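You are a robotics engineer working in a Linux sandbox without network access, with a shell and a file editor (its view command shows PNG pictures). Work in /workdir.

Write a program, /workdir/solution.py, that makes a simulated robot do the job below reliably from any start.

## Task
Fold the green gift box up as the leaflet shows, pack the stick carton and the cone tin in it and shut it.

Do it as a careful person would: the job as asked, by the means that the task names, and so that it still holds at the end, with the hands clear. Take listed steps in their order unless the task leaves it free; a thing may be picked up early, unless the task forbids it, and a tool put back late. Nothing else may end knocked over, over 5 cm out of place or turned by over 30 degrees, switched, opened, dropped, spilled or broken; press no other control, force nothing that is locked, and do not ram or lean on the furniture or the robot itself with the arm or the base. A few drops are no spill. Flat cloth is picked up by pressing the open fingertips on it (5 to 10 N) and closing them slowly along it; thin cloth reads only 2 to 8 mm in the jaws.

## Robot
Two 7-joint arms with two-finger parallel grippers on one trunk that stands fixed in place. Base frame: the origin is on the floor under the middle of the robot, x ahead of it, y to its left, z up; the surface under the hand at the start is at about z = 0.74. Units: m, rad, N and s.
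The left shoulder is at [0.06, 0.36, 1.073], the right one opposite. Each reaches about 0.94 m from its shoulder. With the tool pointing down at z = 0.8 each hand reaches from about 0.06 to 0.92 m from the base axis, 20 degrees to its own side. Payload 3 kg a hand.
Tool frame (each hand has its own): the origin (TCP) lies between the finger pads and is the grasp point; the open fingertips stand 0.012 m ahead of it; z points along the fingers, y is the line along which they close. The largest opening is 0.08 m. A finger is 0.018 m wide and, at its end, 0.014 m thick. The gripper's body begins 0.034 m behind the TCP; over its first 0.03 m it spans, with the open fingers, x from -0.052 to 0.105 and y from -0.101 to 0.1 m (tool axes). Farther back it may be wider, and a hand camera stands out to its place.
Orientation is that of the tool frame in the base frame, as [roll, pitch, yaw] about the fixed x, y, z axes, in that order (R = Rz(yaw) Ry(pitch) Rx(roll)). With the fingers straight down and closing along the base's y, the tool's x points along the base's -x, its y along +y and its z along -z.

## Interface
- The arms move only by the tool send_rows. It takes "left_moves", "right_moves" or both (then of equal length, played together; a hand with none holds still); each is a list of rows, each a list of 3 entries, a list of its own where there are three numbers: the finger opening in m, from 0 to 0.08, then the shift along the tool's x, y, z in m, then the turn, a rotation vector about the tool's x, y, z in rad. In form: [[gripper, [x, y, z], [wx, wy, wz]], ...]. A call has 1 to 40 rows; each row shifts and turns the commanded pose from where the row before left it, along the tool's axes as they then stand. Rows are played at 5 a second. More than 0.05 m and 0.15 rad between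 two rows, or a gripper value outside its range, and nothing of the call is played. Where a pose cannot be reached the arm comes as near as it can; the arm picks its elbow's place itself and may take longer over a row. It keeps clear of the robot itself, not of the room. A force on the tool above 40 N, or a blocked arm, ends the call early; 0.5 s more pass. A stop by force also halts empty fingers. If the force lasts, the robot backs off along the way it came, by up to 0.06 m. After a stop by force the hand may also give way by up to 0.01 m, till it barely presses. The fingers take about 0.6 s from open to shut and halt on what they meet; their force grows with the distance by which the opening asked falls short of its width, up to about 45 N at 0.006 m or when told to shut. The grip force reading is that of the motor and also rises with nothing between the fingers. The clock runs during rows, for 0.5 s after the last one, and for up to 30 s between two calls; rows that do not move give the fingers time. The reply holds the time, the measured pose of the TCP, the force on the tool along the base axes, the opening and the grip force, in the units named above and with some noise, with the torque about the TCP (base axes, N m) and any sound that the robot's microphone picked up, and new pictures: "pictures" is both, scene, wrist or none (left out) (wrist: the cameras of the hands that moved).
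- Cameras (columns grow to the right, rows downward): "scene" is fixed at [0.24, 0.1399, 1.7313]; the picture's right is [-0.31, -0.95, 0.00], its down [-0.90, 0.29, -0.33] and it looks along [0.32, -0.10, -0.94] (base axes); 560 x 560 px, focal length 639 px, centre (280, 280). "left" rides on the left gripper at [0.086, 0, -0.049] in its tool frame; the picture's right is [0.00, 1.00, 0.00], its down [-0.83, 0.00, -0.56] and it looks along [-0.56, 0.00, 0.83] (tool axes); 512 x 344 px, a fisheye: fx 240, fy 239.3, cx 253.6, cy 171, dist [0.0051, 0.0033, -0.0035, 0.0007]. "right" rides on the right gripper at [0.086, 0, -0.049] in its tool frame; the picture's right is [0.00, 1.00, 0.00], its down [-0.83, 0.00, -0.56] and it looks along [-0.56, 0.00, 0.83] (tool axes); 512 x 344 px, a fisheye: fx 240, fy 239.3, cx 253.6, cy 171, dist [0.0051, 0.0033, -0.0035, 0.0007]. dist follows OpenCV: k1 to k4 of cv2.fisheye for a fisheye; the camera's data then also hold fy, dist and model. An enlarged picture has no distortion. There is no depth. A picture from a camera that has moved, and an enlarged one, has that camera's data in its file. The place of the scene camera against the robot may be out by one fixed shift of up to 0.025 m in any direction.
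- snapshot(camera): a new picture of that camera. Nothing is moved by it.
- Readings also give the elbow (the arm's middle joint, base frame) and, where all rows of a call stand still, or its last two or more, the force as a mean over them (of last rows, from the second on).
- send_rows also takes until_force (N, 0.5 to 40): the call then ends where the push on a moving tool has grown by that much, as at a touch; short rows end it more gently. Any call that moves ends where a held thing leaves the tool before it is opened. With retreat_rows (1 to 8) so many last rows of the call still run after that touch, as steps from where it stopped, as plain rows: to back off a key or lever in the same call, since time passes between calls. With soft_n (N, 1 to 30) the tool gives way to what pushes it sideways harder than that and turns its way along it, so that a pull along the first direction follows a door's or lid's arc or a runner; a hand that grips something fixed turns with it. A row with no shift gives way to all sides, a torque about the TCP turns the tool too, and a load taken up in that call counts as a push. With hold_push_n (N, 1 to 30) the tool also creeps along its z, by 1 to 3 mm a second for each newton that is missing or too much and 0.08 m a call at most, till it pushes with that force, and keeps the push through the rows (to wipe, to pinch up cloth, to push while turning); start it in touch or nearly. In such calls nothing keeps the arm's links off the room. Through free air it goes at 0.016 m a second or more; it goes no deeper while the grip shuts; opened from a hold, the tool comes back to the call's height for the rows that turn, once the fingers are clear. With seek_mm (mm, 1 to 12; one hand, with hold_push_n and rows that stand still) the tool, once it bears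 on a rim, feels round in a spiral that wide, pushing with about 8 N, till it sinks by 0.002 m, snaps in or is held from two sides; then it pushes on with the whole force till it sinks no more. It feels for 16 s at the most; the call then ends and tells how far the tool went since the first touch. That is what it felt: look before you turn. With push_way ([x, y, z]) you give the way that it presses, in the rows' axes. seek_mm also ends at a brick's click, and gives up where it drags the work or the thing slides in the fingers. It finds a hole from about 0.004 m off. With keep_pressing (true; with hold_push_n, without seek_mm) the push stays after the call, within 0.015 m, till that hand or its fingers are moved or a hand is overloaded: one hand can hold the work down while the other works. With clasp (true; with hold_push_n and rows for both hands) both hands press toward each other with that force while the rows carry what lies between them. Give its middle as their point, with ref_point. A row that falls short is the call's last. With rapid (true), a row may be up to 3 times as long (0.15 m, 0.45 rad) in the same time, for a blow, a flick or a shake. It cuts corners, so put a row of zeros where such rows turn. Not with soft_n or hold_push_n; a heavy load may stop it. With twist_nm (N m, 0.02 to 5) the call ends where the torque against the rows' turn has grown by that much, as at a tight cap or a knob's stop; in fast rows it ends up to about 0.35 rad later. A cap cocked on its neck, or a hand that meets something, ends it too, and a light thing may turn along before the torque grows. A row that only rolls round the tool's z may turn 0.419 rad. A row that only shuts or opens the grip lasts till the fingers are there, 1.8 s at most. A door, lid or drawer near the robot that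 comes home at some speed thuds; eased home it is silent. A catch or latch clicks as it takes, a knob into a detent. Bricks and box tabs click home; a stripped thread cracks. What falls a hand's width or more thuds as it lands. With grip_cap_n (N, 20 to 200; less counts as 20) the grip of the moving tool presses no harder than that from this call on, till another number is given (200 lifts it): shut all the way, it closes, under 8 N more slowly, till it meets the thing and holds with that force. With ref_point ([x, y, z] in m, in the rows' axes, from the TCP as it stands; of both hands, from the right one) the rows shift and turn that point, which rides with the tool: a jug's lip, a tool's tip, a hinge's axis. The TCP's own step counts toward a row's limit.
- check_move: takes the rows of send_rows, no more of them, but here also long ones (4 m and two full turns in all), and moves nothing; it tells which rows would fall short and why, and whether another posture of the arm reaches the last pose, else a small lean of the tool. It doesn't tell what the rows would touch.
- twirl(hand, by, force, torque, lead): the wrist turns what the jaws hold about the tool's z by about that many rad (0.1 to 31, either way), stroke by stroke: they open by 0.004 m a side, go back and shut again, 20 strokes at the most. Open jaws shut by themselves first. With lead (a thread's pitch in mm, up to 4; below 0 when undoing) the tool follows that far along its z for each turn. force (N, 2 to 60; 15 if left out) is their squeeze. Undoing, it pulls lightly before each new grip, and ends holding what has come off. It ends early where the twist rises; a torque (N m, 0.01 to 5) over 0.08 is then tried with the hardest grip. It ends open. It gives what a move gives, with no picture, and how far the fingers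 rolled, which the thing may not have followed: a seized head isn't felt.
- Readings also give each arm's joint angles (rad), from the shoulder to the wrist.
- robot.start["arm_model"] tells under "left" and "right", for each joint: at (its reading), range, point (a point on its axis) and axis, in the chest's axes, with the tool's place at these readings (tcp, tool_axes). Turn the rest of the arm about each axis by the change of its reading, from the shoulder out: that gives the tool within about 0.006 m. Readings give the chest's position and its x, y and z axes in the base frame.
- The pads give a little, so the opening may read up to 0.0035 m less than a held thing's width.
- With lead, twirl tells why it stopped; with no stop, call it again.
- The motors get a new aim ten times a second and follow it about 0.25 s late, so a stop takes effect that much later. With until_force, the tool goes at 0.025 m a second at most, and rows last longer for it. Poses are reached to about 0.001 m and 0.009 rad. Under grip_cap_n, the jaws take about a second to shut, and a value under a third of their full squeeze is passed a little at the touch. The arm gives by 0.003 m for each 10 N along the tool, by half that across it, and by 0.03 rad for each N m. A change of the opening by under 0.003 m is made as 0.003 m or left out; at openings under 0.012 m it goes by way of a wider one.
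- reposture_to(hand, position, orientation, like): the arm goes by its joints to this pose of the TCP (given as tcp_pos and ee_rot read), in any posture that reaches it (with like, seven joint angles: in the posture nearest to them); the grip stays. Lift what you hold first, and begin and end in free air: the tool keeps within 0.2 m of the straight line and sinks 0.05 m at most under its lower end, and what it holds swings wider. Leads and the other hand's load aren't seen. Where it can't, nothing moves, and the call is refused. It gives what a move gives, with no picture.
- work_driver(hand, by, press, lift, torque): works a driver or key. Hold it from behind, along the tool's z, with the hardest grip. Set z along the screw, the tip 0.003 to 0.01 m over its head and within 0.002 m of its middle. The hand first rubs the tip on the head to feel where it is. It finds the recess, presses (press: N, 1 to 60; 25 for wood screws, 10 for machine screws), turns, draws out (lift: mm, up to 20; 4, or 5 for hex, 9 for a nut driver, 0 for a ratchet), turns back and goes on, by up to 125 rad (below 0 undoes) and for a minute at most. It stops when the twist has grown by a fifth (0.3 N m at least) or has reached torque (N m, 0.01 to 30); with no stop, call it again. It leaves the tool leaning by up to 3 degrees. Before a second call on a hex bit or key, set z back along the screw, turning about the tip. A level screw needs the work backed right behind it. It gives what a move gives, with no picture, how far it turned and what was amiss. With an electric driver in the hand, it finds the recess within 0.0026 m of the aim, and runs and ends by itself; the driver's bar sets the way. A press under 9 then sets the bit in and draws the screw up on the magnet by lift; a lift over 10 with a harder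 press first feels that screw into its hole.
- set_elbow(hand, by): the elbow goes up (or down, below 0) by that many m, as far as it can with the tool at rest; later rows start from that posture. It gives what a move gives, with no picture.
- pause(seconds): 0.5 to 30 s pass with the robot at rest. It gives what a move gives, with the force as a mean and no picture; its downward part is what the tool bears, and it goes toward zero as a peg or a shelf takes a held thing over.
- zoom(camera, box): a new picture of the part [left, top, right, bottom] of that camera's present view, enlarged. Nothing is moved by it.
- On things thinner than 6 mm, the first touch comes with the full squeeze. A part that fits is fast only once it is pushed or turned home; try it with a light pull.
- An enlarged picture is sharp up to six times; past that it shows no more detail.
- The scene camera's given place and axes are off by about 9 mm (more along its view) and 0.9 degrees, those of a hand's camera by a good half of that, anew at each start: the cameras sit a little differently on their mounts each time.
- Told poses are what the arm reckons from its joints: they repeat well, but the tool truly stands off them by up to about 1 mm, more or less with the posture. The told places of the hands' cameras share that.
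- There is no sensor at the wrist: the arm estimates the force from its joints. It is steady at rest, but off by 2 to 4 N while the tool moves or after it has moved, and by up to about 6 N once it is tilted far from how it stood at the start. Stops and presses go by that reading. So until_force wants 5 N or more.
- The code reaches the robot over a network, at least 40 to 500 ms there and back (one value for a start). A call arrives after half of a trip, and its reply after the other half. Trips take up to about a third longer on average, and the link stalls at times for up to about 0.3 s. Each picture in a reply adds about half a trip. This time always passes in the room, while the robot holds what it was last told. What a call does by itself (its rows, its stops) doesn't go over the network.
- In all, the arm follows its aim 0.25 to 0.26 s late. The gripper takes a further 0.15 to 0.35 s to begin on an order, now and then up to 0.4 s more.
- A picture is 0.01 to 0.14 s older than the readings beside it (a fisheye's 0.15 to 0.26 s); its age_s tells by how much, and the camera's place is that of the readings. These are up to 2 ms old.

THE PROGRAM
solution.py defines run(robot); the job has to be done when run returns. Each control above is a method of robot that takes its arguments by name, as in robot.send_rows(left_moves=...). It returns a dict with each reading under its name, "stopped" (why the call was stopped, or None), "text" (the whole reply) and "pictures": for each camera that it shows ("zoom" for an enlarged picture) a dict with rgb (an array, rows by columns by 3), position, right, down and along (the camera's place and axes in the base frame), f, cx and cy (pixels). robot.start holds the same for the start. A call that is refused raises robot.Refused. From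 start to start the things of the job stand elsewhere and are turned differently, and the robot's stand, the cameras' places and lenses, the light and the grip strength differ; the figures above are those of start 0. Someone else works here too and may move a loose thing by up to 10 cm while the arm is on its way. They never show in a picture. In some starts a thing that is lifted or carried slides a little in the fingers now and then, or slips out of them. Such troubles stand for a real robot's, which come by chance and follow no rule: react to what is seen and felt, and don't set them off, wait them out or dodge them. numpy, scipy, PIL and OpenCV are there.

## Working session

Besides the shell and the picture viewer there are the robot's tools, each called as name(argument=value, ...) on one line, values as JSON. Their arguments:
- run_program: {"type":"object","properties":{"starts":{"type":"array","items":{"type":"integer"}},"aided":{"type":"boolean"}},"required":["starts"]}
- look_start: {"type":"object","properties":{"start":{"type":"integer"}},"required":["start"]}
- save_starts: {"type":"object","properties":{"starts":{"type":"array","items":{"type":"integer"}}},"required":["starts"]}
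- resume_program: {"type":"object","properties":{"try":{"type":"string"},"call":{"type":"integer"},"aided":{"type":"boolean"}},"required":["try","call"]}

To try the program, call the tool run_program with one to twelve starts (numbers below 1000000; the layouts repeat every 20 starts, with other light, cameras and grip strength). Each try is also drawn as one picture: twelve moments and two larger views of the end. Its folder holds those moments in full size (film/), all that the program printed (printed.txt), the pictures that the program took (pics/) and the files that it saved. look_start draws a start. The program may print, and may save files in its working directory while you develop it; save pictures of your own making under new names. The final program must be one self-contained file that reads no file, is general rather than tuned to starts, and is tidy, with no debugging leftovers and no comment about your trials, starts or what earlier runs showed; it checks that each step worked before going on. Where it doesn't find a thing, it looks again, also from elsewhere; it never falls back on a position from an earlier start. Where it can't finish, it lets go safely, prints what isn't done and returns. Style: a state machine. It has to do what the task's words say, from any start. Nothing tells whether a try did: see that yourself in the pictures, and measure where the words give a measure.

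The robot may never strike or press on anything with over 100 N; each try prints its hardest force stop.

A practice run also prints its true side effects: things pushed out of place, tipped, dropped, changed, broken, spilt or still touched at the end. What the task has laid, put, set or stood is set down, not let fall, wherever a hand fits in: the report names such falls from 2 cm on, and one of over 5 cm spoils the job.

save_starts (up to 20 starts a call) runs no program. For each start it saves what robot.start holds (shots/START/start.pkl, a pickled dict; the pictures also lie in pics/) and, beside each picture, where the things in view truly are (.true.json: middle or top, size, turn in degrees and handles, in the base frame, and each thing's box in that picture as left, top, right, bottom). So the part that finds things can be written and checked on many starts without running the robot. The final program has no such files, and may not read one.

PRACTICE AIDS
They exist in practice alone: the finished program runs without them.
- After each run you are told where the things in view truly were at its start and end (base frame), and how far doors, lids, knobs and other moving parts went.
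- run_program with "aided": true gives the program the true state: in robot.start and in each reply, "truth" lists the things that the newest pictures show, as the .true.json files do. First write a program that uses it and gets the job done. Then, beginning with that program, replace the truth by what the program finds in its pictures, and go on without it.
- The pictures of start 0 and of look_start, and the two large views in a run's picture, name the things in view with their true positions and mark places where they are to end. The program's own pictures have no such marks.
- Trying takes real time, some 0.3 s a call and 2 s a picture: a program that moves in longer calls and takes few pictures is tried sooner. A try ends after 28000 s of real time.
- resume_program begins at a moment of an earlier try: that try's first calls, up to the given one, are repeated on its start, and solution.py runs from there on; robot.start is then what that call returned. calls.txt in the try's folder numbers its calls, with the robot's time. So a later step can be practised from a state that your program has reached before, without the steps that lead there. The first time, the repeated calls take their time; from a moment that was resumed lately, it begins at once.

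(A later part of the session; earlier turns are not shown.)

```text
truly, at the start (base frame, m): green gift box middle [0.546, -0.105, 0.741], turned -77.0 degrees; stick carton middle [0.551, 0.315, 0.749], turned 63.0 degrees; green gift box inside top [0.55, -0.104, 0.743], turned -77.0 degrees; cone tin middle [0.495, -0.349, 0.749], turned 19.0 degrees; green gift box right inner wall middle [0.591, -0.306, 0.741], turned to 0.0 degrees (shut 90.0, open 0.0); green gift box right wall top middle [0.583, -0.274, 0.741], turned to 0.0 degrees (shut 90.0, open 0.0); green gift box right front ear middle [0.49, -0.251, 0.741], turned to -0.0 degrees (shut 90.0, open 0.0); green gift box right outer wall middle [0.576, -0.241, 0.741], turned to 0.0 degrees (shut 90.0, open 0.0); green gift box left inner wall middle [0.501, 0.096, 0.741], turned to 0.0 degrees (shut 90.0, open 0.0); green gift box left wall top middle [0.508, 0.064, 0.741], turned to 0.0 degrees (shut 90.0, open 0.0); green gift box left back ear middle [0.601, 0.04, 0.741], turned to 0.0 degrees (shut 90.0, open 0.0); green gift box left outer wall middle [0.516, 0.03, 0.741], turned to -0.0 degrees (shut 90.0, open 0.0); green gift box right back ear middle [0.658, -0.213, 0.741], turned to 0.0 degrees (shut 90.0, open 0.0); green gift box left lid wing middle [0.689, 0.049, 0.741], turned to 0.0 degrees (shut 90.0, open 0.0); green gift box front wall middle [0.461, -0.124, 0.741], turned to 0.0 degrees (shut 90.0, open 0.0); green gift box left front ear middle [0.434, 0.003, 0.741], turned to -0.0 degrees (shut 90.0, open 0.0)
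truly, at the end (base frame, m): green gift box middle [0.487, 0.06, 0.741], turned -88.0 degrees; stick carton middle [0.628, 0.351, 0.749], turned 90.0 degrees; green gift box inside top [0.491, 0.06, 0.743], turned -88.0 degrees; cone tin middle [0.481, -0.382, 0.749], turned 19.0 degrees; green gift box right lid wing middle [0.549, -0.057, 0.858], turned to 0.1 degrees (shut 90.0, open 0.0); green gift box left lid wing middle [0.54, 0.182, 0.858], turned to 0.0 degrees (shut 90.0, open 0.0); green gift box right inner wall middle [0.495, -0.129, 0.783], turned to 0.3 degrees (shut 90.0, open 0.0); green gift box left wall top middle [0.483, 0.165, 0.803], turned to 89.6 degrees (shut 90.0, open 0.0); green gift box left outer wall middle [0.483, 0.168, 0.772], turned to 89.5 degrees (shut 90.0, open 0.0); green gift box right back ear middle [0.525, -0.052, 0.771], turned to 69.4 degrees (shut 90.0, open 0.0); green gift box right front ear middle [0.46, -0.049, 0.771], turned to 83.2 degrees (shut 90.0, open 0.0); green gift box left inner wall middle [0.483, 0.161, 0.773], turned to 89.8 degrees (shut 90.0, open 0.0); green gift box right outer wall middle [0.493, -0.078, 0.747], turned to 9.9 degrees (shut 90.0, open 0.0); green gift box tuck flap middle [0.545, 0.062, 0.939], turned to -0.2 degrees (shut 90.0, open 0.0); green gift box lid middle [0.545, 0.062, 0.857], turned to 0.8 degrees (shut 90.0, open 0.0); green gift box front wall middle [0.431, 0.058, 0.772], turned to 90.0 degrees (shut 90.0, open 0.0)
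truly, parts that move: green gift box right inner wall turns from 90 (shut) to 0 (open) degrees: 0 at the start, -0.1 to 11.5 on the way, 0.3 at the end; green gift box right wall top turns from 90 (shut) to 0 (open) degrees: 0 at the start, 0 to 42.3 on the way, 42.3 at the end; green gift box right front ear turns from 90 (shut) to 0 (open) degrees: -0 at the start, -50.5 to 91.7 on the way, 83.2 at the end; green gift box right outer wall turns from 90 (shut) to 0 (open) degrees: 0 at the start, 0 to 11.6 on the way, 9.9 at the end; green gift box left inner wall turns from 90 (shut) to 0 (open) degrees: 0 at the start, 0 to 108.3 on the way, 89.8 at the end; green gift box left wall top turns from 90 (shut) to 0 (open) degrees: 0 at the start, -0.5 to 99 on the way, 89.6 at the end; green gift box left back ear turns from 90 (shut) to 0 (open) degrees: 0 at the start, -19.7 to 89.8 on the way, 89.5 at the end; green gift box left outer wall turns from 90 (shut) to 0 (open) degrees: -0 at the start, -0 to 90.3 on the way, 89.5 at the end
right side: the right side did not lock
right side: the right side did not lock
right side: the right side did not lock
right side: the right side did not lock
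right side: the right side did not lock
Not done: right side, tin, carton, inspection, right wing, left wing, tuck flap, lid

start 128: the program ran to its end; ended at 729 s after 314 calls; force stops 1, the hardest at 40 N; side effects: stick carton was let fall 3 cm into its place; picture: runs/116_start128/film.png
truly, at the start (base frame, m): green gift box middle [0.482, 0.05, 0.741], turned -115.0 degrees; stick carton middle [0.523, 0.372, 0.749], turned 153.0 degrees; green gift box inside top [0.485, 0.049, 0.743], turned -115.0 degrees; cone tin middle [0.552, -0.26, 0.749], turned 114.0 degrees; green gift box right lid wing middle [0.59, -0.13, 0.741], turned to 0.0 degrees (shut 90.0, open 0.0); green gift box right back ear middle [0.506, -0.104, 0.741], turned to 0.0 degrees (shut 90.0, open 0.0); green gift box lid middle [0.639, -0.021, 0.741], turned to -0.0 degrees (shut 90.0, open 0.0); green gift box tuck flap middle [0.713, -0.055, 0.741], turned to -0.0 degrees (shut 90.0, open 0.0); green gift box back wall middle [0.561, 0.014, 0.741], turned to -0.0 degrees (shut 90.0, open 0.0); green gift box left inner wall middle [0.567, 0.238, 0.741], turned to 0.0 degrees (shut 90.0, open 0.0); green gift box right outer wall middle [0.424, -0.076, 0.741], turned to 0.0 degrees (shut 90.0, open 0.0); green gift box right wall top middle [0.41, -0.107, 0.741], turned to 0.0 degrees (shut 90.0, open 0.0); green gift box left wall top middle [0.554, 0.207, 0.741], turned to 0.0 degrees (shut 90.0, open 0.0); green gift box right inner wall middle [0.396, -0.137, 0.741], turned to 0.0 degrees (shut 90.0, open 0.0); green gift box left lid wing middle [0.689, 0.087, 0.741], turned to 0.0 degrees (shut 90.0, open 0.0); green gift box left front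 ear middle [0.458, 0.204, 0.741], turned to -0.0 degrees (shut 90.0, open 0.0)
truly, at the end (base frame, m): green gift box right wall top middle [0.477, -0.045, 0.803], turned to 87.6 degrees (shut 90.0, open 0.0); green gift box left wall top middle [0.479, 0.165, 0.803], turned to 89.2 degrees (shut 90.0, open 0.0); green gift box right outer wall middle [0.477, -0.049, 0.772], turned to 89.5 degrees (shut 90.0, open 0.0); green gift box left outer wall middle [0.479, 0.168, 0.772], turned to 89.5 degrees (shut 90.0, open 0.0); green gift box right lid wing middle [0.477, -0.035, 0.779], turned to 96.2 degrees (shut 90.0, open 0.0); green gift box right inner wall middle [0.477, -0.042, 0.773], turned to 91.8 degrees (shut 90.0, open 0.0); green gift box left lid wing middle [0.479, 0.154, 0.779], turned to 96.1 degrees (shut 90.0, open 0.0); green gift box left inner wall middle [0.479, 0.161, 0.773], turned to 90.2 degrees (shut 90.0, open 0.0); green gift box lid middle [0.478, 0.06, 0.801], turned to 90.4 degrees (shut 90.0, open 0.0); green gift box tuck flap middle [0.424, 0.06, 0.772], turned to 89.2 degrees (shut 90.0, open 0.0); green gift box front wall middle [0.421, 0.06, 0.772], turned to 89.2 degrees (shut 90.0, open 0.0); green gift box back wall middle [0.534, 0.059, 0.772], turned to 91.1 degrees (shut 90.0, open 0.0)
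truly, parts that move: green gift box right lid wing turns from 90 (shut) to 0 (open) degrees: 0 at the start, 0 to 164.1 on the way, 96.2 at the end; green gift box right back ear turns from 90 (shut) to 0 (open) degrees: 0 at the start, -19.1 to 90 on the way, 89.5 at the end; green gift box lid turns from 90 (shut) to 0 (open) degrees: -0 at the start, -1 to 90.4 on the way, 90.4 at the end; green gift box tuck flap turns from 90 (shut) to 0 (open) degrees: -0 at the start, -0.2 to 118.6 on the way, 89.2 at the end; green gift box back wall turns from 90 (shut) to 0 (open) degrees: -0 at the start, -0.1 to 144.4 on the way, 91.1 at the end; green gift box left inner wall turns from 90 (shut) to 0 (open) degrees: 0 at the start, -0.1 to 109.2 on the way, 90.2 at the end; green gift box right outer wall turns from 90 (shut) to 0 (open) degrees: 0 at the start, 0 to 90.4 on the way, 89.5 at the end; green gift box right wall top turns from 90 (shut) to 0 (open) degrees: 0 at the start, 0 to 99 on the way, 87.6 at the end
left wing: the left wing stands at 72 degrees
left wing: the left wing stands at 72 degrees

start 133: the program ran to its end; ended at 632 s after 274 calls; force stops 1, the hardest at 40 N; side effects: none; picture: runs/116_start133/film.png
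truly, at the start (base frame, m): green gift box middle [0.492, -0.102, 0.741], turned 146.0 degrees; stick carton middle [0.449, 0.282, 0.749], turned -154.0 degrees; green gift box inside top [0.49, -0.106, 0.743], turned 146.0 degrees; cone tin middle [0.638, -0.348, 0.749], turned -173.0 degrees; green gift box right front ear middle [0.433, 0.042, 0.741], turned to -0.0 degrees (shut 90.0, open 0.0); green gift box front wall middle [0.541, -0.031, 0.741], turned to 0.0 degrees (shut 90.0, open 0.0); green gift box right outer wall middle [0.377, -0.024, 0.741], turned to -0.0 degrees (shut 90.0, open 0.0); green gift box left back ear middle [0.551, -0.246, 0.741], turned to 0.0 degrees (shut 90.0, open 0.0); green gift box right wall top middle [0.349, -0.005, 0.741], turned to -0.0 degrees (shut 90.0, open 0.0); green gift box right inner wall middle [0.322, 0.014, 0.741], turned to -0.0 degrees (shut 90.0, open 0.0); green gift box left lid wing middle [0.493, -0.313, 0.741], turned to 0.0 degrees (shut 90.0, open 0.0); green gift box left wall top middle [0.635, -0.2, 0.741], turned to 0.0 degrees (shut 90.0, open 0.0); green gift box left outer wall middle [0.607, -0.181, 0.741], turned to -0.0 degrees (shut 90.0, open 0.0); green gift box left inner wall middle [0.662, -0.219, 0.741], turned to 0.0 degrees (shut 90.0, open 0.0); green gift box back wall middle [0.443, -0.174, 0.741], turned to -0.0 degrees (shut 90.0, open 0.0); green gift box right back ear middle [0.336, -0.099, 0.741], turned to -0.0 degrees (shut 90.0, open 0.0)
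truly, at the end (base frame, m): green gift box right wall top middle [0.484, -0.045, 0.803], turned to 89.0 degrees (shut 90.0, open 0.0); green gift box left wall top middle [0.48, 0.166, 0.803], turned to 86.6 degrees (shut 90.0, open 0.0); green gift box right outer wall middle [0.484, -0.048, 0.772], turned to 89.5 degrees (shut 90.0, open 0.0); green gift box left outer wall middle [0.48, 0.169, 0.772], turned to 89.6 degrees (shut 90.0, open 0.0); green gift box right lid wing middle [0.484, -0.034, 0.779], turned to 96.1 degrees (shut 90.0, open 0.0); green gift box right inner wall middle [0.484, -0.041, 0.773], turned to 90.3 degrees (shut 90.0, open 0.0); green gift box left lid wing middle [0.48, 0.156, 0.779], turned to 93.3 degrees (shut 90.0, open 0.0); green gift box left inner wall middle [0.48, 0.162, 0.773], turned to 92.7 degrees (shut 90.0, open 0.0); green gift box lid middle [0.482, 0.06, 0.801], turned to 90.3 degrees (shut 90.0, open 0.0); green gift box front wall middle [0.425, 0.059, 0.772], turned to 89.2 degrees (shut 90.0, open 0.0)
truly, parts that move: green gift box right front ear turns from 90 (shut) to 0 (open) degrees: -0 at the start, -50.8 to 90 on the way, 89.5 at the end; green gift box front wall turns from 90 (shut) to 0 (open) degrees: 0 at the start, -0.5 to 152.6 on the way, 89.2 at the end; green gift box right outer wall turns from 90 (shut) to 0 (open) degrees: -0 at the start, -0 to 90.4 on the way, 89.5 at the end; green gift box left back ear turns from 90 (shut) to 0 (open) degrees: 0 at the start, -19.7 to 90 on the way, 89.5 at the end; green gift box right wall top turns from 90 (shut) to 0 (open) degrees: -0 at the start, -0 to 99.2 on the way, 89 at the end; green gift box right inner wall turns from 90 (shut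) to 0 (open) degrees: -0 at the start, -0 to 107.4 on the way, 90.3 at the end; green gift box left lid wing turns from 90 (shut) to 0 (open) degrees: 0 at the start, 0 to 158.5 on the way, 93.3 at the end; green gift box left wall top turns from 90 (shut) to 0 (open) degrees: 0 at the start, -0.5 to 98.9 on the way, 86.6 at the end

start 135: the program ran to its end; ended at 636 s after 270 calls; force stops 0; side effects: stick carton was let fall 2 cm into its place; picture: runs/116_start135/film.png
truly, at the start (base frame, m): green gift box middle [0.448, 0.072, 0.741], turned -85.0 degrees; stick carton middle [0.54, 0.356, 0.749], turned -57.0 degrees; green gift box inside top [0.452, 0.072, 0.743], turned -85.0 degrees; cone tin middle [0.543, -0.303, 0.749], turned 52.0 degrees; green gift box left inner wall middle [0.432, 0.277, 0.741], turned to 0.0 degrees (shut 90.0, open 0.0); green gift box left wall top middle [0.434, 0.244, 0.741], turned to 0.0 degrees (shut 90.0, open 0.0); green gift box left back ear middle [0.523, 0.208, 0.741], turned to 0.0 degrees (shut 90.0, open 0.0); green gift box left outer wall middle [0.437, 0.21, 0.741], turned to -0.0 degrees (shut 90.0, open 0.0); green gift box left lid wing middle [0.611, 0.205, 0.741], turned to 0.0 degrees (shut 90.0, open 0.0); green gift box left front ear middle [0.352, 0.194, 0.741], turned to -0.0 degrees (shut 90.0, open 0.0); green gift box right lid wing middle [0.631, -0.033, 0.741], turned to 0.0 degrees (shut 90.0, open 0.0); green gift box right back ear middle [0.544, -0.051, 0.741], turned to 0.0 degrees (shut 90.0, open 0.0); green gift box right inner wall middle [0.465, -0.134, 0.741], turned to 0.0 degrees (shut 90.0, open 0.0); green gift box right wall top middle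 [0.462, -0.101, 0.741], turned to 0.0 degrees (shut 90.0, open 0.0); green gift box back wall middle [0.535, 0.079, 0.741], turned to -0.0 degrees (shut 90.0, open 0.0); green gift box right outer wall middle [0.46, -0.067, 0.741], turned to -0.0 degrees (shut 90.0, open 0.0)
truly, at the end (base frame, m): green gift box right wall top middle [0.482, -0.046, 0.803], turned to 89.1 degrees (shut 90.0, open 0.0); green gift box left wall top middle [0.477, 0.165, 0.803], turned to 87.4 degrees (shut 90.0, open 0.0); green gift box right outer wall middle [0.482, -0.049, 0.772], turned to 89.5 degrees (shut 90.0, open 0.0); green gift box left outer wall middle [0.477, 0.168, 0.772], turned to 89.5 degrees (shut 90.0, open 0.0); green gift box right inner wall middle [0.482, -0.042, 0.773], turned to 90.3 degrees (shut 90.0, open 0.0); green gift box left lid wing middle [0.478, 0.154, 0.778], turned to 94.8 degrees (shut 90.0, open 0.0); green gift box left inner wall middle [0.477, 0.161, 0.773], turned to 91.9 degrees (shut 90.0, open 0.0); green gift box lid middle [0.48, 0.059, 0.801], turned to 90.8 degrees (shut 90.0, open 0.0); green gift box front wall middle [0.423, 0.058, 0.772], turned to 89.2 degrees (shut 90.0, open 0.0)
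truly, parts that move: green gift box left inner wall turns from 90 (shut) to 0 (open) degrees: 0 at the start, 0 to 110.3 on the way, 91.9 at the end; green gift box left wall top turns from 90 (shut) to 0 (open) degrees: 0 at the start, -0.5 to 98.9 on the way, 87.4 at the end; green gift box left back ear turns from 90 (shut) to 0 (open) degrees: 0 at the start, -18.5 to 90 on the way, 89.5 at the end; green gift box left outer wall turns from 90 (shut) to 0 (open) degrees: -0 at the start, -0 to 90.4 on the way, 89.5 at the end; green gift box left lid wing turns from 90 (shut) to 0 (open) degrees: 0 at the start, 0 to 161.1 on the way, 94.8 at the end; green gift box left front ear turns from 90 (shut) to 0 (open) degrees: -0 at the start, -54.4 to 90.1 on the way, 89.5 at the end; green gift box right lid wing turns from 90 (shut) to 0 (open) degrees: 0 at the start, 0 to 163.3 on the way, 96.2 at the end; green gift box right back ear turns from 90 (shut) to 0 (open) degrees: 0 at the start, -18.5 to 90 on the way, 89.5 at the end

start 136: the program ran to its end; ended at 697 s after 288 calls; force stops 5, the hardest at 40 N; side effects: stick carton was let fall 3 cm into its place; picture: runs/116_start136/film.png
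truly, at the start (base frame, m): green gift box middle [0.51, -0.069, 0.741], turned 120.0 degrees; stick carton middle [0.38, 0.267, 0.749], turned 148.0 degrees; green gift box inside top [0.506, -0.071, 0.743], turned 120.0 degrees; cone tin middle [0.474, -0.43, 0.749], turned 76.0 degrees; green gift box left inner wall middle [0.613, -0.247, 0.741], turned to 0.0 degrees (shut 90.0, open 0.0); green gift box left wall top middle [0.597, -0.219, 0.741], turned to 0.0 degrees (shut 90.0, open 0.0); green gift box left back ear middle [0.501, -0.225, 0.741], turned to 0.0 degrees (shut 90.0, open 0.0); green gift box left outer wall middle [0.58, -0.189, 0.741], turned to -0.0 degrees (shut 90.0, open 0.0); green gift box right front ear middle [0.519, 0.086, 0.741], turned to -0.0 degrees (shut 90.0, open 0.0); green gift box left lid wing middle [0.42, -0.259, 0.741], turned to 0.0 degrees (shut 90.0, open 0.0); green gift box left front ear middle [0.649, -0.139, 0.741], turned to -0.0 degrees (shut 90.0, open 0.0); green gift box front wall middle [0.585, -0.026, 0.741], turned to 0.0 degrees (shut 90.0, open 0.0); green gift box right outer wall middle [0.44, 0.051, 0.741], turned to -0.0 degrees (shut 90.0, open 0.0); green gift box right wall top middle [0.423, 0.08, 0.741], turned to 0.0 degrees (shut 90.0, open 0.0); green gift box right inner wall middle [0.406, 0.109, 0.741], turned to 0.0 degrees (shut 90.0, open 0.0); leaflet middle [0.812, -0.119, 0.873], turned -89.0 degrees
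truly, at the end (base frame, m): green gift box middle [0.477, 0.056, 0.741], turned -89.0 degrees; green gift box right wall top middle [0.479, -0.05, 0.803], turned to 89.2 degrees (shut 90.0, open 0.0); green gift box left wall top middle [0.475, 0.161, 0.803], turned to 87.0 degrees (shut 90.0, open 0.0); green gift box right outer wall middle [0.479, -0.053, 0.772], turned to 89.5 degrees (shut 90.0, open 0.0); green gift box left outer wall middle [0.475, 0.164, 0.772], turned to 89.6 degrees (shut 90.0, open 0.0); green gift box right lid wing middle [0.479, -0.039, 0.778], turned to 96.2 degrees (shut 90.0, open 0.0); green gift box right inner wall middle [0.479, -0.046, 0.773], turned to 90.1 degrees (shut 90.0, open 0.0); green gift box left inner wall middle [0.475, 0.157, 0.773], turned to 92.3 degrees (shut 90.0, open 0.0); green gift box lid middle [0.477, 0.056, 0.801], turned to 90.7 degrees (shut 90.0, open 0.0); green gift box tuck flap middle [0.423, 0.055, 0.772], turned to 88.9 degrees (shut 90.0, open 0.0); green gift box front wall middle [0.42, 0.054, 0.772], turned to 89.2 degrees (shut 90.0, open 0.0); green gift box back wall middle [0.533, 0.057, 0.772], turned to 91.1 degrees (shut 90.0, open 0.0); leaflet middle [0.818, -0.118, 0.873], turned -89.0 degrees; folded orange t-shirt middle [0.469, 0.722, 0.791], turned -90.0 degrees
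truly, parts that move: green gift box left inner wall turns from 90 (shut) to 0 (open) degrees: 0 at the start, 0 to 109.4 on the way, 92.3 at the end; green gift box left wall top turns from 90 (shut) to 0 (open) degrees: 0 at the start, -0.6 to 99.1 on the way, 87 at the end; green gift box left back ear turns from 90 (shut) to 0 (open) degrees: 0 at the start, -19.9 to 90 on the way, 89.5 at the end; green gift box left outer wall turns from 90 (shut) to 0 (open) degrees: -0 at the start, -0.1 to 90.4 on the way, 89.6 at the end; green gift box right front ear turns from 90 (shut) to 0 (open) degrees: -0 at the start, -55.7 to 89.8 on the way, 89.5 at the end; green gift box left lid wing turns from 90 (shut) to 0 (open) degrees: 0 at the start, 0 to 163.7 on the way, 96.2 at the end; green gift box left front ear turns from 90 (shut) to 0 (open) degrees: -0 at the start, -55.7 to 90 on the way, 89.5 at the end; green gift box front wall turns from 90 (shut) to 0 (open) degrees: 0 at the start, 0 to 154 on the way, 89.2 at the end

start 139: the program ran to its end; ended at 649 s after 267 calls; force stops 1, the hardest at 40 N; side effects: stick carton was let fall 3 cm into its place; picture: runs/116_start139/film.png
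truly, at the start (base frame, m): green gift box middle [0.4, -0.112, 0.741], turned -92.0 degrees; stick carton middle [0.492, 0.246, 0.749], turned 118.0 degrees; green gift box inside top [0.404, -0.112, 0.743], turned -92.0 degrees; cone tin middle [0.5, -0.445, 0.749], turned -162.0 degrees; green gift box right wall top middle [0.395, -0.285, 0.741], turned to 0.0 degrees (shut 90.0, open 0.0); green gift box right inner wall middle [0.394, -0.318, 0.741], turned to 0.0 degrees (shut 90.0, open 0.0); green gift box right back ear middle [0.482, -0.244, 0.741], turned to 0.0 degrees (shut 90.0, open 0.0); green gift box right outer wall middle [0.396, -0.251, 0.741], turned to -0.0 degrees (shut 90.0, open 0.0); green gift box left lid wing middle [0.576, 0.003, 0.741], turned to 0.0 degrees (shut 90.0, open 0.0); green gift box right lid wing middle [0.57, -0.236, 0.741], turned to 0.0 degrees (shut 90.0, open 0.0); green gift box right front ear middle [0.311, -0.239, 0.741], turned to -0.0 degrees (shut 90.0, open 0.0); green gift box left back ear middle [0.489, 0.016, 0.741], turned to 0.0 degrees (shut 90.0, open 0.0); green gift box back wall middle [0.487, -0.114, 0.741], turned to -0.0 degrees (shut 90.0, open 0.0); green gift box left inner wall middle [0.405, 0.094, 0.741], turned to 0.0 degrees (shut 90.0, open 0.0); green gift box left wall top middle [0.404, 0.061, 0.741], turned to 0.0 degrees (shut 90.0, open 0.0); green gift box lid middle [0.572, -0.117, 0.741], turned to -0.0 degrees (shut 90.0, open 0.0)
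truly, at the end (base frame, m): green gift box middle [0.47, 0.06, 0.741], turned -89.0 degrees; green gift box right wall top middle [0.471, -0.045, 0.803], turned to 89.2 degrees (shut 90.0, open 0.0); green gift box left wall top middle [0.469, 0.165, 0.803], turned to 88.8 degrees (shut 90.0, open 0.0); green gift box right outer wall middle [0.471, -0.048, 0.772], turned to 89.5 degrees (shut 90.0, open 0.0); green gift box left outer wall middle [0.469, 0.169, 0.772], turned to 89.5 degrees (shut 90.0, open 0.0); green gift box right lid wing middle [0.471, -0.035, 0.779], turned to 95.3 degrees (shut 90.0, open 0.0); green gift box right inner wall middle [0.471, -0.041, 0.773], turned to 90.1 degrees (shut 90.0, open 0.0); green gift box left lid wing middle [0.469, 0.154, 0.779], turned to 97.5 degrees (shut 90.0, open 0.0); green gift box left inner wall middle [0.469, 0.161, 0.773], turned to 90.6 degrees (shut 90.0, open 0.0); green gift box lid middle [0.471, 0.06, 0.801], turned to 89.9 degrees (shut 90.0, open 0.0); green gift box tuck flap middle [0.416, 0.06, 0.773], turned to 89.7 degrees (shut 90.0, open 0.0); green gift box front wall middle [0.413, 0.06, 0.772], turned to 89.2 degrees (shut 90.0, open 0.0); green gift box back wall middle [0.526, 0.061, 0.772], turned to 91.2 degrees (shut 90.0, open 0.0); leaflet middle [0.821, -0.19, 0.873], turned -90.0 degrees; folded orange t-shirt middle [0.469, 0.672, 0.791], turned -90.0 degrees; folded orange t-shirt middle [0.476, 0.672, 0.771], turned -89.0 degrees
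truly, parts that move: green gift box right wall top turns from 90 (shut) to 0 (open) degrees: 0 at the start, 0 to 99.1 on the way, 89.2 at the end; green gift box right inner wall turns from 90 (shut) to 0 (open) degrees: 0 at the start, -0.2 to 105.2 on the way, 90.1 at the end; green gift box right back ear turns from 90 (shut) to 0 (open) degrees: 0 at the start, -20.9 to 90 on the way, 89.5 at the end; green gift box right outer wall turns from 90 (shut) to 0 (open) degrees: -0 at the start, -0 to 90.4 on the way, 89.5 at the end; green gift box left lid wing turns from 90 (shut) to 0 (open) degrees: 0 at the start, 0 to 165.5 on the way, 97.5 at the end; green gift box right lid wing turns from 90 (shut) to 0 (open) degrees: 0 at the start, 0 to 161.9 on the way, 95.3 at the end; green gift box right front ear turns from 90 (shut) to 0 (open) degrees: -0 at the start, -47.7 to 90 on the way, 89.5 at the end; green gift box left back ear turns from 90 (shut) to 0 (open) degrees: 0 at the start, -20.9 to 90 on the way, 89.5 at the end

start 122: the program ran to its end; ended at 620 s after 269 calls; force stops 1, the hardest at 40 N; side effects: stick carton was let fall 3 cm into its place; picture: runs/116_start122/film.png
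truly, at the start (base frame, m): green gift box middle [0.5, 0.033, 0.741], turned 140.0 degrees; stick carton middle [0.448, 0.418, 0.749], turned -41.0 degrees; green gift box inside top [0.497, 0.03, 0.743], turned 140.0 degrees; cone tin middle [0.503, -0.359, 0.749], turned 111.0 degrees; green gift box left back ear middle [0.544, -0.116, 0.741], turned to 0.0 degrees (shut 90.0, open 0.0); green gift box left inner wall middle [0.658, -0.099, 0.741], turned to 0.0 degrees (shut 90.0, open 0.0); green gift box left lid wing middle [0.48, -0.176, 0.741], turned to 0.0 degrees (shut 90.0, open 0.0); green gift box right front ear middle [0.455, 0.183, 0.741], turned to -0.0 degrees (shut 90.0, open 0.0); green gift box left wall top middle [0.632, -0.078, 0.741], turned to 0.0 degrees (shut 90.0, open 0.0); green gift box front wall middle [0.556, 0.1, 0.741], turned to 0.0 degrees (shut 90.0, open 0.0); green gift box left outer wall middle [0.606, -0.056, 0.741], turned to -0.0 degrees (shut 90.0, open 0.0); leaflet middle [0.832, 0.093, 0.873], turned -90.0 degrees; green gift box right outer wall middle [0.393, 0.123, 0.741], turned to -0.0 degrees (shut 90.0, open 0.0); green gift box right wall top middle [0.367, 0.145, 0.741], turned to 0.0 degrees (shut 90.0, open 0.0); green gift box right inner wall middle [0.342, 0.166, 0.741], turned to 0.0 degrees (shut 90.0, open 0.0); green gift box left front ear middle [0.655, 0.016, 0.741], turned to -0.0 degrees (shut 90.0, open 0.0)
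truly, at the end (base frame, m): green gift box right wall top middle [0.476, -0.044, 0.803], turned to 88.2 degrees (shut 90.0, open 0.0); green gift box left wall top middle [0.478, 0.166, 0.803], turned to 88.7 degrees (shut 90.0, open 0.0); green gift box right outer wall middle [0.476, -0.047, 0.772], turned to 89.5 degrees (shut 90.0, open 0.0); green gift box left outer wall middle [0.479, 0.17, 0.772], turned to 89.5 degrees (shut 90.0, open 0.0); green gift box right inner wall middle [0.476, -0.04, 0.773], turned to 91.1 degrees (shut 90.0, open 0.0); green gift box left inner wall middle [0.478, 0.163, 0.773], turned to 90.6 degrees (shut 90.0, open 0.0); green gift box left lid wing middle [0.479, 0.156, 0.778], turned to 95.7 degrees (shut 90.0, open 0.0); green gift box lid middle [0.478, 0.061, 0.8], turned to 90.9 degrees (shut 90.0, open 0.0); green gift box tuck flap middle [0.423, 0.062, 0.771], turned to 88.7 degrees (shut 90.0, open 0.0); green gift box front wall middle [0.42, 0.062, 0.772], turned to 89.2 degrees (shut 90.0, open 0.0); green gift box back wall middle [0.533, 0.061, 0.772], turned to 91.2 degrees (shut 90.0, open 0.0); leaflet middle [0.832, 0.093, 0.873], turned -90.0 degrees
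truly, parts that move: green gift box left back ear turns from 90 (shut) to 0 (open) degrees: 0 at the start, -20.2 to 90 on the way, 89.5 at the end; green gift box left inner wall turns from 90 (shut) to 0 (open) degrees: 0 at the start, 0 to 100.6 on the way, 90.6 at the end; green gift box left lid wing turns from 90 (shut) to 0 (open) degrees: 0 at the start, 0 to 163 on the way, 95.7 at the end; green gift box right front ear turns from 90 (shut) to 0 (open) degrees: -0 at the start, -47.5 to 90 on the way, 89.5 at the end; green gift box left wall top turns from 90 (shut) to 0 (open) degrees: 0 at the start, -0.6 to 99 on the way, 88.7 at the end; green gift box front wall turns from 90 (shut) to 0 (open) degrees: 0 at the start, 0 to 151.7 on the way, 89.2 at the end; green gift box left outer wall turns from 90 (shut) to 0 (open) degrees: -0 at the start, -0 to 90.4 on the way, 89.5 at the end; green gift box right outer wall turns from 90 (shut) to 0 (open) degrees: -0 at the start, -0 to 90.4 on the way, 89.5 at the end

start 123: the program ran to its end; ended at 653 s after 266 calls; force stops 1, the hardest at 40 N; side effects: stick carton was let fall 3 cm into its place; picture: runs/116_start123/film.png
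truly, at the start (base frame, m): green gift box middle [0.414, 0.024, 0.741], turned -93.0 degrees; stick carton middle [0.451, 0.382, 0.749], turned -108.0 degrees; green gift box inside top [0.418, 0.024, 0.743], turned -93.0 degrees; cone tin middle [0.603, -0.231, 0.749], turned 101.0 degrees; green gift box right lid wing middle [0.581, -0.104, 0.741], turned to 0.0 degrees (shut 90.0, open 0.0); green gift box right back ear middle [0.493, -0.11, 0.741], turned to 0.0 degrees (shut 90.0, open 0.0); green gift box right inner wall middle [0.404, -0.182, 0.741], turned to 0.0 degrees (shut 90.0, open 0.0); green gift box right wall top middle [0.405, -0.149, 0.741], turned to 0.0 degrees (shut 90.0, open 0.0); green gift box right outer wall middle [0.407, -0.115, 0.741], turned to 0.0 degrees (shut 90.0, open 0.0); green gift box lid middle [0.586, 0.015, 0.741], turned to -0.0 degrees (shut 90.0, open 0.0); leaflet middle [0.818, -0.014, 0.873], turned -94.0 degrees; green gift box tuck flap middle [0.668, 0.011, 0.741], turned to -0.0 degrees (shut 90.0, open 0.0); green gift box left inner wall middle [0.424, 0.23, 0.741], turned to 0.0 degrees (shut 90.0, open 0.0); green gift box back wall middle [0.501, 0.02, 0.741], turned to -0.0 degrees (shut 90.0, open 0.0); green gift box left wall top middle [0.422, 0.197, 0.741], turned to 0.0 degrees (shut 90.0, open 0.0); green gift box left back ear middle [0.506, 0.149, 0.741], turned to 0.0 degrees (shut 90.0, open 0.0)
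truly, at the end (base frame, m): green gift box right wall top middle [0.481, -0.046, 0.803], turned to 87.8 degrees (shut 90.0, open 0.0); green gift box left wall top middle [0.474, 0.164, 0.803], turned to 89.6 degrees (shut 90.0, open 0.0); green gift box right outer wall middle [0.482, -0.049, 0.772], turned to 89.5 degrees (shut 90.0, open 0.0); green gift box left outer wall middle [0.474, 0.168, 0.772], turned to 89.5 degrees (shut 90.0, open 0.0); green gift box right inner wall middle [0.481, -0.042, 0.773], turned to 91.5 degrees (shut 90.0, open 0.0); green gift box left inner wall middle [0.474, 0.16, 0.773], turned to 89.8 degrees (shut 90.0, open 0.0); green gift box lid middle [0.478, 0.059, 0.8], turned to 91.2 degrees (shut 90.0, open 0.0); green gift box front wall middle [0.421, 0.057, 0.772], turned to 89.2 degrees (shut 90.0, open 0.0); green gift box back wall middle [0.534, 0.061, 0.772], turned to 91.2 degrees (shut 90.0, open 0.0); leaflet middle [0.829, -0.014, 0.873], turned -94.0 degrees
truly, parts that move: green gift box right lid wing turns from 90 (shut) to 0 (open) degrees: 0 at the start, 0 to 164.1 on the way, 96.2 at the end; green gift box right back ear turns from 90 (shut) to 0 (open) degrees: 0 at the start, -21.3 to 90 on the way, 89.5 at the end; green gift box right inner wall turns from 90 (shut) to 0 (open) degrees: 0 at the start, -0.1 to 109.5 on the way, 91.5 at the end; green gift box right wall top turns from 90 (shut) to 0 (open) degrees: 0 at the start, -0.1 to 99.2 on the way, 87.8 at the end; green gift box right outer wall turns from 90 (shut) to 0 (open) degrees: 0 at the start, 0 to 90.4 on the way, 89.5 at the end; green gift box lid turns from 90 (shut) to 0 (open) degrees: -0 at the start, -0.9 to 91.2 on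 the way, 91.2 at the end; green gift box tuck flap turns from 90 (shut) to 0 (open) degrees: -0 at the start, -1 to 117.5 on the way, 88.4 at the end; green gift box left inner wall turns from 90 (shut) to 0 (open) degrees: 0 at the start, 0 to 109.3 on the way, 89.8 at the end
align: a hand met something

start 129: the program ran to its end; ended at 641 s after 269 calls; force stops 0; side effects: stick carton was let fall 2 cm into its place; picture: runs/116_start129/film.png
truly, at the start (base frame, m): green gift box middle [0.423, -0.116, 0.741], turned -109.0 degrees; stick carton middle [0.471, 0.23, 0.749], turned 50.0 degrees; green gift box inside top [0.427, -0.118, 0.743], turned -109.0 degrees; cone tin middle [0.399, -0.418, 0.749], turned 125.0 degrees; green gift box left wall top middle [0.479, 0.047, 0.741], turned to 0.0 degrees (shut 90.0, open 0.0); green gift box left inner wall middle [0.49, 0.079, 0.741], turned to 0.0 degrees (shut 90.0, open 0.0); green gift box left outer wall middle [0.468, 0.015, 0.741], turned to -0.0 degrees (shut 90.0, open 0.0); green gift box left back ear middle [0.546, -0.021, 0.741], turned to 0.0 degrees (shut 90.0, open 0.0); green gift box left front ear middle [0.384, 0.034, 0.741], turned to -0.0 degrees (shut 90.0, open 0.0); green gift box right lid wing middle [0.548, -0.286, 0.741], turned to 0.0 degrees (shut 90.0, open 0.0); green gift box left lid wing middle [0.626, -0.059, 0.741], turned to 0.0 degrees (shut 90.0, open 0.0); green gift box right back ear middle [0.462, -0.267, 0.741], turned to 0.0 degrees (shut 90.0, open 0.0); green gift box back wall middle [0.506, -0.145, 0.741], turned to -0.0 degrees (shut 90.0, open 0.0); green gift box front wall middle [0.341, -0.088, 0.741], turned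 to 0.0 degrees (shut 90.0, open 0.0); green gift box right inner wall middle [0.356, -0.312, 0.741], turned to 0.0 degrees (shut 90.0, open 0.0); green gift box right wall top middle [0.367, -0.28, 0.741], turned to 0.0 degrees (shut 90.0, open 0.0)
truly, at the end (base frame, m): green gift box right wall top middle [0.476, -0.029, 0.803], turned to 89.2 degrees (shut 90.0, open 0.0); green gift box left wall top middle [0.472, 0.182, 0.803], turned to 89.2 degrees (shut 90.0, open 0.0); green gift box right outer wall middle [0.476, -0.032, 0.772], turned to 89.5 degrees (shut 90.0, open 0.0); green gift box left outer wall middle [0.472, 0.185, 0.772], turned to 89.5 degrees (shut 90.0, open 0.0); green gift box right lid wing middle [0.476, -0.018, 0.779], turned to 95.6 degrees (shut 90.0, open 0.0); green gift box right inner wall middle [0.476, -0.025, 0.773], turned to 90.2 degrees (shut 90.0, open 0.0); green gift box left lid wing middle [0.473, 0.171, 0.779], turned to 95.5 degrees (shut 90.0, open 0.0); green gift box left inner wall middle [0.473, 0.178, 0.773], turned to 90.1 degrees (shut 90.0, open 0.0); green gift box lid middle [0.475, 0.076, 0.801], turned to 90.1 degrees (shut 90.0, open 0.0); green gift box tuck flap middle [0.42, 0.075, 0.773], turned to 89.5 degrees (shut 90.0, open 0.0); green gift box front wall middle [0.417, 0.075, 0.772], turned to 89.2 degrees (shut 90.0, open 0.0); green gift box back wall middle [0.53, 0.077, 0.772], turned to 91.1 degrees (shut 90.0, open 0.0); leaflet middle [0.822, -0.116, 0.873], turned -89.0 degrees; folded orange t-shirt middle [0.469, 0.672, 0.791], turned -90.0 degrees; folded orange t-shirt middle [0.476, 0.672, 0.771], turned -89.0 degrees; folded orange t-shirt middle [0.463, 0.677, 0.75], turned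 -91.0 degrees
truly, parts that move: green gift box left wall top turns from 90 (shut) to 0 (open) degrees: 0 at the start, -0.5 to 99 on the way, 89.2 at the end; green gift box left inner wall turns from 90 (shut) to 0 (open) degrees: 0 at the start, 0 to 100.5 on the way, 90.1 at the end; green gift box left outer wall turns from 90 (shut) to 0 (open) degrees: -0 at the start, -0 to 90.4 on the way, 89.5 at the end; green gift box left back ear turns from 90 (shut) to 0 (open) degrees: 0 at the start, -19.3 to 90 on the way, 89.5 at the end; green gift box left front ear turns from 90 (shut) to 0 (open) degrees: -0 at the start, -57.8 to 113.5 on the way, 89.5 at the end; green gift box right lid wing turns from 90 (shut) to 0 (open) degrees: 0 at the start, 0 to 162.6 on the way, 95.6 at the end; green gift box left lid wing turns from 90 (shut) to 0 (open) degrees: 0 at the start, 0 to 162.2 on the way, 95.5 at the end; green gift box right back ear turns from 90 (shut) to 0 (open) degrees: 0 at the start, -19.3 to 89.7 on the way, 89.5 at the end
left side: the left side did not lock
```

```bash
cd /workdir; ls runs/116_start127 runs/116_start127/film; cat runs/116_start127/printed.txt; wc -l src/*.py; cmp solution.py tmp/final_a.py && echo same
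```

```text
runs/116_start127:
calls.txt
film
film.png
pics
printed.txt
solution.py

runs/116_start127/film:
00_0s.png
01_34s.png
02_58s.png
03_77s.png
04_102s.png
05_133s.png
06_198s.png
07_257s.png
08_326s.png
09_386s.png
10_478s.png
11_594s.png
right side: the right side did not lock
right side: the right side did not lock
right side: the right side did not lock
right side: the right side did not lock
right side: the right side did not lock
Not done: right side, tin, carton, inspection, right wing, left wing, tuck flap, lid
  212 src/p1_geom.py
  290 src/p2_vision.py
  165 src/p2b_things.py
  146 src/p3_arms.py
  193 src/p4_poses.py
  273 src/p5_job.py
  569 src/p6_steps.py
 1848 total
same
```

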